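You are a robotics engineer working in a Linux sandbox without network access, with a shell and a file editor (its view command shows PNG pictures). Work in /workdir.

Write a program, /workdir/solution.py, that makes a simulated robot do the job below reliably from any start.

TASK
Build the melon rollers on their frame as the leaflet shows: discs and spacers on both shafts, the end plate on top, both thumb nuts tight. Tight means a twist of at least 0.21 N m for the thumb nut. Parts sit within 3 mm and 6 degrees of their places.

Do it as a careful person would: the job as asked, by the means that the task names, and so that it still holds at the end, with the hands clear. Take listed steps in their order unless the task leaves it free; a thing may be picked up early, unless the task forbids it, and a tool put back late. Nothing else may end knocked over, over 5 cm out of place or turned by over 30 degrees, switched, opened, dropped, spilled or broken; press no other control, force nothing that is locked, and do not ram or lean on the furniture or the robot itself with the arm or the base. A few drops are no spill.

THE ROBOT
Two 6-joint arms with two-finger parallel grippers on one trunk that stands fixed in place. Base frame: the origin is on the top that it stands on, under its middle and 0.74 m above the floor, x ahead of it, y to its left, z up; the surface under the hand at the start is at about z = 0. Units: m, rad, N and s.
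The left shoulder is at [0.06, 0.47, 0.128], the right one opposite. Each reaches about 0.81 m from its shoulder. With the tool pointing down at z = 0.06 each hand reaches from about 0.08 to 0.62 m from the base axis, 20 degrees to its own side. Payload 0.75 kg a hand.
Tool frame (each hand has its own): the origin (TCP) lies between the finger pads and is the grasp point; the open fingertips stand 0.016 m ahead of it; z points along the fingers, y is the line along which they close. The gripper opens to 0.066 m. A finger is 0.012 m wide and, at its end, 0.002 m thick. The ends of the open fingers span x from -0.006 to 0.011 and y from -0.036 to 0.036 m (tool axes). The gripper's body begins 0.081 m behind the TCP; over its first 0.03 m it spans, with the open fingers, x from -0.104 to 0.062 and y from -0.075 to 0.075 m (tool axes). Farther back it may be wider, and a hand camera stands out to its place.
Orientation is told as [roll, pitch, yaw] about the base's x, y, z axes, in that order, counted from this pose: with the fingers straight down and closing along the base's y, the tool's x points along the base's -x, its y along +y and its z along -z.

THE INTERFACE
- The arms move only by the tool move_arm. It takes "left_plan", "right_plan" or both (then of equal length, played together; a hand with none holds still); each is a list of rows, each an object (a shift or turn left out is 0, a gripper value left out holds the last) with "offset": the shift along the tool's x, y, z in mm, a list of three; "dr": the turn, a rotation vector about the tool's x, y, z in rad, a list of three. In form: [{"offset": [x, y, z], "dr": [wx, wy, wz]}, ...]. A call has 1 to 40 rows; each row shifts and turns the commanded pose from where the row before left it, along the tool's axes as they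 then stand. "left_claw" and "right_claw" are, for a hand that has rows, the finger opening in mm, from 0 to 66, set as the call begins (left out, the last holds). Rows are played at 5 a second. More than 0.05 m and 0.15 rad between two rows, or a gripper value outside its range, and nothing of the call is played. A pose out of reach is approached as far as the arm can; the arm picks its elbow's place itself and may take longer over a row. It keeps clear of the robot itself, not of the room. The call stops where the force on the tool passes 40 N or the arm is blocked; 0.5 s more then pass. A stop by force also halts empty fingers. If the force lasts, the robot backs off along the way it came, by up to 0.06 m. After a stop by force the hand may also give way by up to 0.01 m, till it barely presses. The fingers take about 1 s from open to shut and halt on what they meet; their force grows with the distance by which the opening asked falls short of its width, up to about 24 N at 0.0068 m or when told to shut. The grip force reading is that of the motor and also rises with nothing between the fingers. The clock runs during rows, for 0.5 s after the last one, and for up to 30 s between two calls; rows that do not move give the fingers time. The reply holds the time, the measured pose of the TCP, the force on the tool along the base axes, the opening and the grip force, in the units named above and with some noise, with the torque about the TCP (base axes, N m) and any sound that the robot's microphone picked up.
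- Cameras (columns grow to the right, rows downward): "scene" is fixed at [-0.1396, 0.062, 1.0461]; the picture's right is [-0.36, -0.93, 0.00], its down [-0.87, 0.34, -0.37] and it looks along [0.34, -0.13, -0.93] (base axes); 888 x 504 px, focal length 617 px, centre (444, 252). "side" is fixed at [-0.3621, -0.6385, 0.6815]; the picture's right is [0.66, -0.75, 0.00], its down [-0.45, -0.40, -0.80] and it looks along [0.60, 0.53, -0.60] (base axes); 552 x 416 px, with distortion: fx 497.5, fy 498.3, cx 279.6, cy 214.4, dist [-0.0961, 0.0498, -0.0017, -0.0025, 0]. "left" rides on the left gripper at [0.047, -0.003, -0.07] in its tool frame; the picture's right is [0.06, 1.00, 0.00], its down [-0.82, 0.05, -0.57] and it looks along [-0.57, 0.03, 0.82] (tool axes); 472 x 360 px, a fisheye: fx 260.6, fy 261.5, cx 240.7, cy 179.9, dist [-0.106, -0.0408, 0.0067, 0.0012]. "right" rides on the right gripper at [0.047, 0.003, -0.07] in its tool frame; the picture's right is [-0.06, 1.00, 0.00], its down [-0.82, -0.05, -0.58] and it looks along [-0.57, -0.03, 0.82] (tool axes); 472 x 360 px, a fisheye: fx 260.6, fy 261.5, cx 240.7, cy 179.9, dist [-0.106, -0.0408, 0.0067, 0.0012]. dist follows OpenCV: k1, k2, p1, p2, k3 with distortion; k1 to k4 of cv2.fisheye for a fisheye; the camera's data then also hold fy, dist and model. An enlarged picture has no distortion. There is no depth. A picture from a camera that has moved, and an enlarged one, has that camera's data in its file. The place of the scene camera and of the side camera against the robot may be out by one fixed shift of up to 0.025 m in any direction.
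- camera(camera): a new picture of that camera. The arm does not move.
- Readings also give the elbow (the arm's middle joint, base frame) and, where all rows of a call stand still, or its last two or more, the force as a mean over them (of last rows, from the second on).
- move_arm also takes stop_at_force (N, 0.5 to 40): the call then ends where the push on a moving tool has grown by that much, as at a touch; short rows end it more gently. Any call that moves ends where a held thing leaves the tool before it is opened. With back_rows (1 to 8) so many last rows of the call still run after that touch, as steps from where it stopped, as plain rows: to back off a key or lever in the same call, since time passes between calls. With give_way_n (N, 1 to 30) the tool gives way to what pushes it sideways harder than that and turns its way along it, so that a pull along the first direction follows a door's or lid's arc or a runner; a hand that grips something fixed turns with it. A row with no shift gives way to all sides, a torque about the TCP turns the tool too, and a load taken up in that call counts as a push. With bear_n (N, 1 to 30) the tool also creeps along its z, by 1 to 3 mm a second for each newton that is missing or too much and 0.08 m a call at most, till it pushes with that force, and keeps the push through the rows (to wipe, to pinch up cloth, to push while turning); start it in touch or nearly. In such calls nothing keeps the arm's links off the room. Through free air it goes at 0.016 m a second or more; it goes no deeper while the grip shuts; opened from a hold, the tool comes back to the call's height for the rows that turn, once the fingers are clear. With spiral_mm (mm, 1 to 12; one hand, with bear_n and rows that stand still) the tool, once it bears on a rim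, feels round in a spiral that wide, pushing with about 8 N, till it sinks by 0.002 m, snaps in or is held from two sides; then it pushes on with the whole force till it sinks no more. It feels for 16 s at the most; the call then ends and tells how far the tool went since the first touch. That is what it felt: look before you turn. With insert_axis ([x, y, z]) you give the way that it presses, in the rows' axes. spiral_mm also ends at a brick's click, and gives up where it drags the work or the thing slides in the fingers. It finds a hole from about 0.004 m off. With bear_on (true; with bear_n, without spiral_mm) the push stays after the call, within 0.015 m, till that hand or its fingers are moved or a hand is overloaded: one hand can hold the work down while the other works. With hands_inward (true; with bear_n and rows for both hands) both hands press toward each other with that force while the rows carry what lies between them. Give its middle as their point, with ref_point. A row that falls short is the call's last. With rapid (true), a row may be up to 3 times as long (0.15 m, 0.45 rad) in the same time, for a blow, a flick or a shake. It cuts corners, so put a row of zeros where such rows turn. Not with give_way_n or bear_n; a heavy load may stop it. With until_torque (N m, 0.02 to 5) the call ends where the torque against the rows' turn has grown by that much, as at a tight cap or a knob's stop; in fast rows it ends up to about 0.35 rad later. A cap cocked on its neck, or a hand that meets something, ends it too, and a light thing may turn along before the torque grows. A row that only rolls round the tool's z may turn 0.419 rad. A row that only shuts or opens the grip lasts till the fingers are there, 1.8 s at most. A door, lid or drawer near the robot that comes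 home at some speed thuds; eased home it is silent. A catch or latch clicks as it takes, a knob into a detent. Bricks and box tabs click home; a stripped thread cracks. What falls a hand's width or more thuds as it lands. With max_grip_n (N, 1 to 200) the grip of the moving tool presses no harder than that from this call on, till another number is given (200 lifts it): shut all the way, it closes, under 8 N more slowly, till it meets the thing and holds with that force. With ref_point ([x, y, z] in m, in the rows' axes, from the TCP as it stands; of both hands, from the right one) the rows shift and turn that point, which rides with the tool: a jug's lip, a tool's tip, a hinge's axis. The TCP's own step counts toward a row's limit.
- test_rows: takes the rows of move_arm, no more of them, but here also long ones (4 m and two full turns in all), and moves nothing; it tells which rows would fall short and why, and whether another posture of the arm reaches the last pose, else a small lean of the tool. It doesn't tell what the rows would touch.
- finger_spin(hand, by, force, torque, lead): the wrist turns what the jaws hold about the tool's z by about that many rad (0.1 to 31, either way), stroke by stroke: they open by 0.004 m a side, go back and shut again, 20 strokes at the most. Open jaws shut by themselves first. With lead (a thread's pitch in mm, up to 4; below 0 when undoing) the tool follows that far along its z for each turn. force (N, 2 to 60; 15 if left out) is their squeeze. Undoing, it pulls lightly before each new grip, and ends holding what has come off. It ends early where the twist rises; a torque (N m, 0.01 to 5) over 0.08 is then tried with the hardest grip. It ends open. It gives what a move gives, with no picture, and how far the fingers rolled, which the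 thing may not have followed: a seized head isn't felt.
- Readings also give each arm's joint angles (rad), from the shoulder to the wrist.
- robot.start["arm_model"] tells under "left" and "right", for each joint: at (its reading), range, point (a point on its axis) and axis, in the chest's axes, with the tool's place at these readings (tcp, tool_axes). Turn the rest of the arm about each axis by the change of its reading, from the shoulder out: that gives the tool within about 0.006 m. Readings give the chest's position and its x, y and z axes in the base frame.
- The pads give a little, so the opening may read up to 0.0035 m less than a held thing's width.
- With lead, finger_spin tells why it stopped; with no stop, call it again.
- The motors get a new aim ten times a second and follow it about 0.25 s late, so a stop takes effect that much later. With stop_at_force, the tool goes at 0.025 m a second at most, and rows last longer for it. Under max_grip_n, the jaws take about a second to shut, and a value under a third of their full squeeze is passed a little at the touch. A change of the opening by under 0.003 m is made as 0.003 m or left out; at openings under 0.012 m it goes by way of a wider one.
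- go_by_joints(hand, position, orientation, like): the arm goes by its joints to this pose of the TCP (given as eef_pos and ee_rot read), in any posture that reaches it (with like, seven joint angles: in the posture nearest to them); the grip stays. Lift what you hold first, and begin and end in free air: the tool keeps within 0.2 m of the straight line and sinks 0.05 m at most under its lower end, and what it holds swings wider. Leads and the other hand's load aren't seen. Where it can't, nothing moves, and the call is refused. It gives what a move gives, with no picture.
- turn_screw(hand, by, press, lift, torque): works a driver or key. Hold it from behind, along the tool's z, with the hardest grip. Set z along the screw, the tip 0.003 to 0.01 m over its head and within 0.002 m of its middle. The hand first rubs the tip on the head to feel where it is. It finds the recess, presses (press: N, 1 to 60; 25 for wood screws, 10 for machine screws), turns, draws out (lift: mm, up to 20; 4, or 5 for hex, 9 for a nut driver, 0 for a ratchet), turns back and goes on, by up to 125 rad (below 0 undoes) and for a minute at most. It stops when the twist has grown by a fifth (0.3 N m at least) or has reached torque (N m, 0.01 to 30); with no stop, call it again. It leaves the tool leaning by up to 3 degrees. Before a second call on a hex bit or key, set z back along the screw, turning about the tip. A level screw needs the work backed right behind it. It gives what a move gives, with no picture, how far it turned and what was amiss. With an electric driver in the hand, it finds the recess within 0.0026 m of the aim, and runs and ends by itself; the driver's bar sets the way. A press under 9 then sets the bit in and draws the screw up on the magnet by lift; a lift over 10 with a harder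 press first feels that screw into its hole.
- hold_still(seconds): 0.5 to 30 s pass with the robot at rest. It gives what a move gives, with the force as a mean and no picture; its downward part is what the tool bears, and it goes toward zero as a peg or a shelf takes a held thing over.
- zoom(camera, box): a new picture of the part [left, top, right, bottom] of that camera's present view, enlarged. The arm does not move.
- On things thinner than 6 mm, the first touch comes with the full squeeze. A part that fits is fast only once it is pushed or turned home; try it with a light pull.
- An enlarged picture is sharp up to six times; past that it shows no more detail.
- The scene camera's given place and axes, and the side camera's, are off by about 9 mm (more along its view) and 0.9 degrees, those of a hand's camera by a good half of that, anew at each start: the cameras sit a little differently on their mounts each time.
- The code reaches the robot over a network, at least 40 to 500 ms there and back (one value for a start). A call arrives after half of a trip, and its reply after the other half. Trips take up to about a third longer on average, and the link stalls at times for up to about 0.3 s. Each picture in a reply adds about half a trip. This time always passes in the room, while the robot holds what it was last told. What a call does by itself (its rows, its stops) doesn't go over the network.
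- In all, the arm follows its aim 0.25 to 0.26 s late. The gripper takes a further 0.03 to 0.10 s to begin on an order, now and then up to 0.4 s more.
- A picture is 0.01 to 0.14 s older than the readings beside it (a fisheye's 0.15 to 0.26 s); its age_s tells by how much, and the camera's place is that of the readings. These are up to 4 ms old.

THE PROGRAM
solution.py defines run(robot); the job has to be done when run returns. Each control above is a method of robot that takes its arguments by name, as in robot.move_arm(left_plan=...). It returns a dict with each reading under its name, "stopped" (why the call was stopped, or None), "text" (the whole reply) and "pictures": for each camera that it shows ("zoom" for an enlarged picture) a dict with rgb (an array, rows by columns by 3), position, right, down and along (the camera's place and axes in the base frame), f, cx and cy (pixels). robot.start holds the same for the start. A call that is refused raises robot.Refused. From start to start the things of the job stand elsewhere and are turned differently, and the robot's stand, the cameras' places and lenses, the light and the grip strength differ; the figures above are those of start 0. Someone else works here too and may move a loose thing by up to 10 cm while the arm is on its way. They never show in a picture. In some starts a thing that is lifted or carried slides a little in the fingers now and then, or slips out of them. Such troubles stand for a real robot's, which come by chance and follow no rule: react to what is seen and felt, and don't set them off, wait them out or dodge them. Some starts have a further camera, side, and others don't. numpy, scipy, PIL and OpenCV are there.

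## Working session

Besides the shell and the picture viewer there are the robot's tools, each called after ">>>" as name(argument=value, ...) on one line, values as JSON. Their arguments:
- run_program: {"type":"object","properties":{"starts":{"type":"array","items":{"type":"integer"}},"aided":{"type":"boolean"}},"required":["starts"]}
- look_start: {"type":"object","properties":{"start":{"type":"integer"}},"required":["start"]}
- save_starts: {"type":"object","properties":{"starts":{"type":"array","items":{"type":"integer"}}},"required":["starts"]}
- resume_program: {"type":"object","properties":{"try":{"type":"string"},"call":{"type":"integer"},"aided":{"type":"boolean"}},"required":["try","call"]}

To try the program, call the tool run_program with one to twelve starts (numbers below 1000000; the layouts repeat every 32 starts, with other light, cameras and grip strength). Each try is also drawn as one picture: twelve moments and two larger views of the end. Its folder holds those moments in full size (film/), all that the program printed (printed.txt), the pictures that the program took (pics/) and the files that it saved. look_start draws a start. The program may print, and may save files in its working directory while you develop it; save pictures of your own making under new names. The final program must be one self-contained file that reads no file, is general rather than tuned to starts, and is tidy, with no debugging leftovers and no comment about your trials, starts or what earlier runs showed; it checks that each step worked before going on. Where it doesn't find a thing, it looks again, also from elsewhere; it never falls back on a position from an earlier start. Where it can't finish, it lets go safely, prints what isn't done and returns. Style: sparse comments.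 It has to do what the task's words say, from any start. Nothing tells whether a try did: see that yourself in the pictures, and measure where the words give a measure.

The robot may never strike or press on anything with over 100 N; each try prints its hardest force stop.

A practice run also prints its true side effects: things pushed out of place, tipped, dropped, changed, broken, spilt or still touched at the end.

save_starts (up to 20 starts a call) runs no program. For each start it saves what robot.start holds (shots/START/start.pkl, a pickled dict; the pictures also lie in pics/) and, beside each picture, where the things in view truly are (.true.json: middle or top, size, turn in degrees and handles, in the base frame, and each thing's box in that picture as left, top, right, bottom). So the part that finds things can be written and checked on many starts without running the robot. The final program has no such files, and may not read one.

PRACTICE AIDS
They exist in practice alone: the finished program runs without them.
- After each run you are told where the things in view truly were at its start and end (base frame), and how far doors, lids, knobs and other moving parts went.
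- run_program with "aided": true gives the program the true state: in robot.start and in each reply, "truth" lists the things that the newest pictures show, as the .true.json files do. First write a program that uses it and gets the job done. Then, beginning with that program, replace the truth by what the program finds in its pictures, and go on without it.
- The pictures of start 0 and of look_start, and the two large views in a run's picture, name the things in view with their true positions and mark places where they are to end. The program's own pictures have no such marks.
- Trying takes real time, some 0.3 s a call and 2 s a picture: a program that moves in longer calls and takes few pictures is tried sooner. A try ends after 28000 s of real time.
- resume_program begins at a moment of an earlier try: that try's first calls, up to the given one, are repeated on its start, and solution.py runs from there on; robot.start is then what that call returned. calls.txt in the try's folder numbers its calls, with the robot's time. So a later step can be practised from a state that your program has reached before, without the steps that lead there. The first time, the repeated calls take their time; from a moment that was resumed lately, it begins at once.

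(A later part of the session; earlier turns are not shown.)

View /workdir/tmp/a.png

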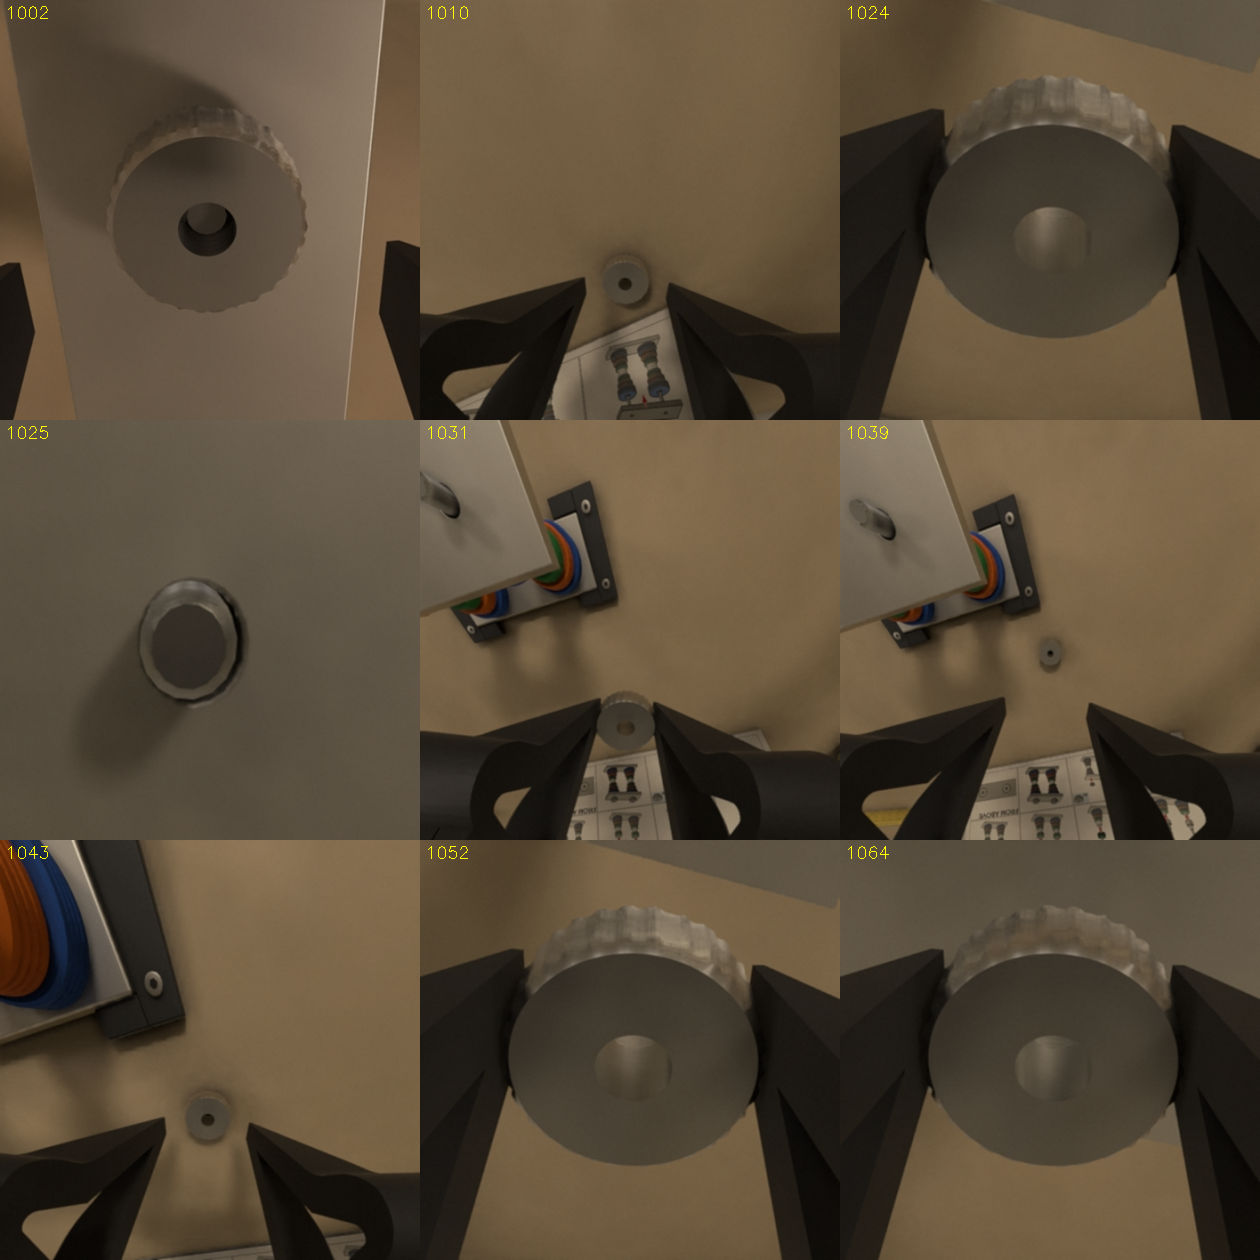

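```bash
cd /workdir && python -m py_compile solution.py && grep -nE "open\(|imwrite|imread|pickle|truth|print\(|#" solution.py; python -m pyflakes solution.py 2>&1 | head; sed -n 1,60p solution.py; cmp solution.py runs/064_start110019/solution.py && echo "same as run 064"
```

```text
16:# The arm's links (the upper one is cranked by BEND) and the joint ranges that are used.
312:# How a gripped disc's radius changes along the tool's axes.
537:            # Spacers are lighter than the table; drawings on the leaflet have no table round them.
569:    # A nut's hub shows only faintly: the way in which the part was laid down settles a close call.
740:def footprint(part):
780:        prisms = [footprint(part) for part in self.parts if part is not skip and norm(part.p - near) < reach]
798:        known = [footprint(part) for part in self.parts] + [self.jig] + self.robot
814:        # Next to the arm's foot, a leaning hand takes the part a little off its middle.
827:            # The leaflet may slope up from just behind a far part.
972:# The leaflet's order, from the bottom up.
975:# Survey poses: waist (deg), radius, height, wrist roll (deg), lean (deg).
993:    # Moving about
1023:    # Looking
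1086:            taken = [footprint(other) for other in table.parts] + [table.jig]
1099:            # A nut looks much the same upside down, so it is always examined.
1180:    # Handling
1308:    # Fitting
1316:        # A nut starts with the wrist wound back, so that it can be turned at once.
1454:                print(f'Trying the {kind} again: {setback}')
1483:        print(f'Stopped: {why}. Not done:', ', '.join(f'{kind} (shaft {side + 1})' for kind, side in job.todo))
python3.13: No module named pyflakes
"""Builds the melon rollers: maps the table from pictures, fits each part by sight and tightens both nuts."""
from collections import namedtuple
from contextlib import suppress
from copy import copy
from itertools import combinations

import cv2
import numpy as np
from scipy import ndimage as ndi
from scipy.optimize import least_squares
from scipy.spatial.transform import Rotation

MM = 1e-3
UP = np.array([0., 0, 1])
DOWN = np.diag([-1., 1, -1])
# The arm's links (the upper one is cranked by BEND) and the joint ranges that are used.
UPPER, BEND, FORE, HAND = .306, .1957, .3, .1997
LIMITS = np.array([[-2.9, 2.9], [-1.7, 1.15], [.5, 2.95], [-1.4, 1.4], [.4, 2.08], [-2.85, 2.85]])


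class Setback(Exception):
    """A step went wrong; the job looks again and retries."""


class Barred(Setback):
    """The hand could not get there, or could not see from there."""


class Caught(Setback):
    """The held part rests on an edge."""


class Stuck(Exception):
    """The job cannot go on."""


def first(items):
    return items[0]


def last(items):
    return items[-1]


def rv(v):
    return Rotation.from_rotvec(v).as_matrix()


def logr(R):
    return Rotation.from_matrix(R).as_rotvec()


def rz(a):
    return rv(np.multiply.outer(a, UP))


def ry(a):
    return rv(np.multiply.outer(a, [0., 1, 0]))


same as run 064
```

```bash
cd /workdir && sed -n 1290,1484p solution.py; for d in runs/064_*; do echo "== $d"; cat $d/printed.txt; done
```

```text
            move = self.table.next_move(kind, side)
            if move is None:
                self.recover(kind, self.table.centre)
                move = self.table.next_move(kind, side)
            if move is None:
                self.survey()
                move = self.table.next_move(kind, side)
            if move is None:
                raise Stuck(f'no {kind} was found within reach')
            part, grasp, direct = move
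            if direct and kind == 'end plate':
                self.measure_span(grasp.arm)
            self.pick(part, grasp)
            if direct:
                return grasp.arm
            self.set_down(grasp.arm, self.table.takers(kind, [side]))
        raise Setback('the part did not come within reach')

    # Fitting

    def aim(self, arm, side):
        """Measures the shaft and the held part. Returns the tool's pose that sets the part's underside on the stub."""
        table, kind = self.table, arm.held
        ways = table.approaches(arm, kind, side)
        if not ways:
            raise Setback('this arm cannot reach the shaft')
        # A nut starts with the wrist wound back, so that it can be turned at once.
        roll = {'thumb nut': -1.5, 'end plate': arm.joints(ways[0].p, ways[0].R)[5]}.get(kind, arm.q[5])
        way = min(ways, key=lambda way: way.cost + .15 * abs(arm.joints(way.p, way.R)[5] - roll))
        if kind == 'end plate':
            self.travel(arm, way.p, way.R)
            top, axes, _ = self.in_hand(arm)
            target, span = np.mean(table.stubs, 0), table.stubs[1] - table.stubs[0]
            wanted = rz(heading(way.R @ DOWN[0]) + wrap(heading(span) - heading(way.R @ DOWN[0]), np.pi))
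        else:
            self.travel(arm, way.p - LOOK_BACK * way.R[:, 0], way.R)
            top, axes, _ = self.in_hand(arm)
            target, wanted = self.find_stub(arm, side), way.R @ DOWN
        R = wanted @ axes.T
        return target + SHAPES[kind].height * UP - R @ top, R

    def press(self, arm, p, R, level):
        """Lines up above the level, aims a little below p, and returns the height at which the hand comes to rest."""
        arm.go(at_height(p, level + .006), R, step=.005, within=.5 * MM)
        arm.go(p - .010 * UP, R, step=.004, free=False)
        return arm.pose[0][2]

    def lower(self, arm, edge, R, sink=.006, tries=9):
        """Lowers the held part past an edge. Where it catches, it is lifted and tried a little to the side."""
        level = edge[2]
        for p in [edge, edge, *ring(1.3 * MM, 3, edge)[0], *(edge - ring(1.3 * MM, 3)[0]), edge][:tries]:
            height = self.press(arm, p, R, level)
            if height < level - sink:
                return p
            level = max(level, height)
        raise Caught('the part did not go on')

    def thread(self, arm, side, touch, R):
        kind = arm.held
        shoulder, seat = (touch[2] - STUB_TOP + z for z in (SHOULDER_TOP, self.table.stacks[side]))
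        p = self.lower(arm, touch, R)
        p = self.lower(arm, at_height(p, shoulder), R)
        arm.held = None
        arm.go(at_height(p, max(LOWEST, seat + .002)), R, step=.008, free=False)
        self.release(arm, opening(kind))

    def cap(self, arm, side, touch, R):
        p = self.lower(arm, touch, R)
        arm.held = None
        arm.go(p + (SHOULDER_TOP - STUB_TOP - .002) * UP, R, step=.004, free=False)
        self.release(arm, .066)

    def start_nut(self, arm, side, touch, R):
        """A touch on the plate gives the height of the stub's end. A slide in the fingers doesn't count as sinking."""
        beside, rise = touch + self.table.aside(side), STUB_TOP - PLATE_TOP
        arm.go(beside + .01 * UP, R)
        level = self.press(arm, beside - rise * UP, R, touch[2] - rise) + rise
        arm.go(at_height(beside, level + .008), R, step=.01)
        arm.go(at_height(touch, level + .008), R, step=.02)
        top, _, score = self.in_hand(arm, 0, .15)
        self.lower(arm, at_height(touch, level), R, sink=.0022, tries=5)
        slid = norm(self.in_hand(arm, .6 * score, .15)[0] - top)
        if level - arm.pose[0][2] - slid < .0022:
            raise Setback('the nut did not go on')
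        arm.held = None
        arm.roll(min(1.5, self.stroke_range(arm, touch)[1] - arm.q[5]), .3, PITCH)
        self.release(arm, .044)

    def offer(self, arm, side):
        fit = {'end plate': self.cap, 'thumb nut': self.start_nut}.get(arm.held, self.thread)
        for _ in range(2):
            touch, R = self.aim(arm, side)
            self.offered = True
            try:
                return fit(arm, side, touch, R)
            except Caught:
                self.offered = False
        raise Setback('the part did not go on')

    def stroke_range(self, arm, p):
        """The longest stretch of wrist angles in which the hand turns clear of the robot."""
        q = np.tile(arm.joints(p, DOWN), (57, 1))
        q[:, 5] = np.linspace(-2.8, 2.8, len(q))
        p, R = fk(arm.shoulder, q + arm.offsets)
        runs, _ = ndi.label(gap_to(p[:, None] + gripper(.044) @ tr(R), [POST]) > .015)
        return q[runs == np.bincount(runs[runs > 0]).argmax(), 5][[0, -1]]

    def stroke(self, arm, top, start, angle, step, torque):
        """Grips the nut anew at this wrist angle and turns it. Tells whether the torque was reached."""
        arm.grip(.044)
        arm.roll(start - arm.q[5])
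        p = at_height(top, max(top[2], NUT_TOP) + .002)
        if norm((arm.pose[0] - p) * [1, 1, .4]) > .6 * MM:
            arm.go(p, rz(heading(arm.pose[1] @ DOWN[0])) @ DOWN, step=.01, within=.6 * MM)
        arm.grip(0)
        if not self.fits(arm, 'thumb nut'):
            raise Setback('the nut is not on its shaft')
        stopped = arm.roll(angle, step, lead=PITCH, until_torque=torque)
        return bool(stopped)

    def tighten(self, arm, top):
        """Runs the nut down in long strokes until it bears, then twists it slowly until the torque is met twice."""
        low, high = self.stroke_range(arm, top)
        firm, misses = 0, 0
        while firm < 2:
            if top[2] < NUT_TOP - .008 or misses > 8:
                raise Setback('the nut does not draw tight')
            if firm or self.stroke(arm, top, low, high - low, .4 if top[2] > NUT_TOP + .003 else .2, .15):
                met = self.stroke(arm, top, (low + high) / 2 - .6, 1.2, .05, max(TWIST - .02 * misses, TIGHT + .02))
                firm, misses = firm + met, misses + (not met)
            else:
                top = top - PITCH * (high - low) / (2 * np.pi) * UP
        self.release(arm, .044)

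    def is_on(self, kind, side):
        """Checks the part that was offered; a nut is tightened as well."""
        seen = self.inspect(kind, side)
        if seen and kind == 'thumb nut':
            self.tighten(*seen)
            seen = self.inspect(kind, side)
            if not seen or seen[1][2] > NUT_TOP + .0045:
                raise Setback('the nut is not down on the plate')
        return bool(seen)

    def add(self, kind, side):
        table, self.offered = self.table, False
        for _ in range(30):
            try:
                self.free_hands()
                if table.centre is None:
                    self.survey()
                if self.offered and self.is_on(kind, side):
                    table.plate_on |= kind == 'end plate'
                    table.stacks[side] += SHAPES[kind].height * (kind in LAYERS)
                    self.astray = None
                    return
                if self.offered or self.astray:
                    self.recover(*self.astray or (kind, table.stubs[side]))
                if self.offered and self.missing(kind):
                    raise Stuck(f'the {kind} is neither on its shaft nor on the table')
                self.offered = False
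                self.clear_frame()
                self.offer(self.fetch(kind, side), side)
            except (Setback, self.robot.Refused) as setback:
                print(f'Trying the {kind} again: {setback}')
                if isinstance(setback, Barred) and self.goal:
                    table.refused.append(self.goal)
        raise Stuck(f'the {kind} would not go on')

    def build(self):
        while self.todo:
            self.add(*self.todo[0])
            self.todo.pop(0)

    def withdraw(self):
        """Frees both hands and draws them back; a part with no place to go is let down where it is."""
        for attempt in range(6):
            with suppress(Exception):
                for arm in self.arms:
                    if arm.held and attempt > 1:
                        arm.let_down()
                        self.release(arm, opening(arm.held))
                self.free_hands()
                for arm in self.arms:
                    self.park(arm)
                return


def run(robot):
    job = Job(robot)
    try:
        job.build()
    except Exception as why:
        print(f'Stopped: {why}. Not done:', ', '.join(f'{kind} (shaft {side + 1})' for kind, side in job.todo))
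    job.withdraw()
== runs/064_start100013
== runs/064_start101014
Trying the large disc again: the part is no longer there
== runs/064_start102007
== runs/064_start103000
Trying the spacer again: the hand would fall short
== runs/064_start104026
== runs/064_start105019
Trying the small disc again: the part is no longer there
== runs/064_start106012
== runs/064_start107007
== runs/064_start108000
== runs/064_start109026
Trying the medium disc again: the part is no longer there
== runs/064_start110019
Trying the end plate again: stopped in row 7 (right hand): the held thing left the tool; the commanded pose is now the measured one
Trying the thumb nut again: the hand did not arrive
== runs/064_start111012
```

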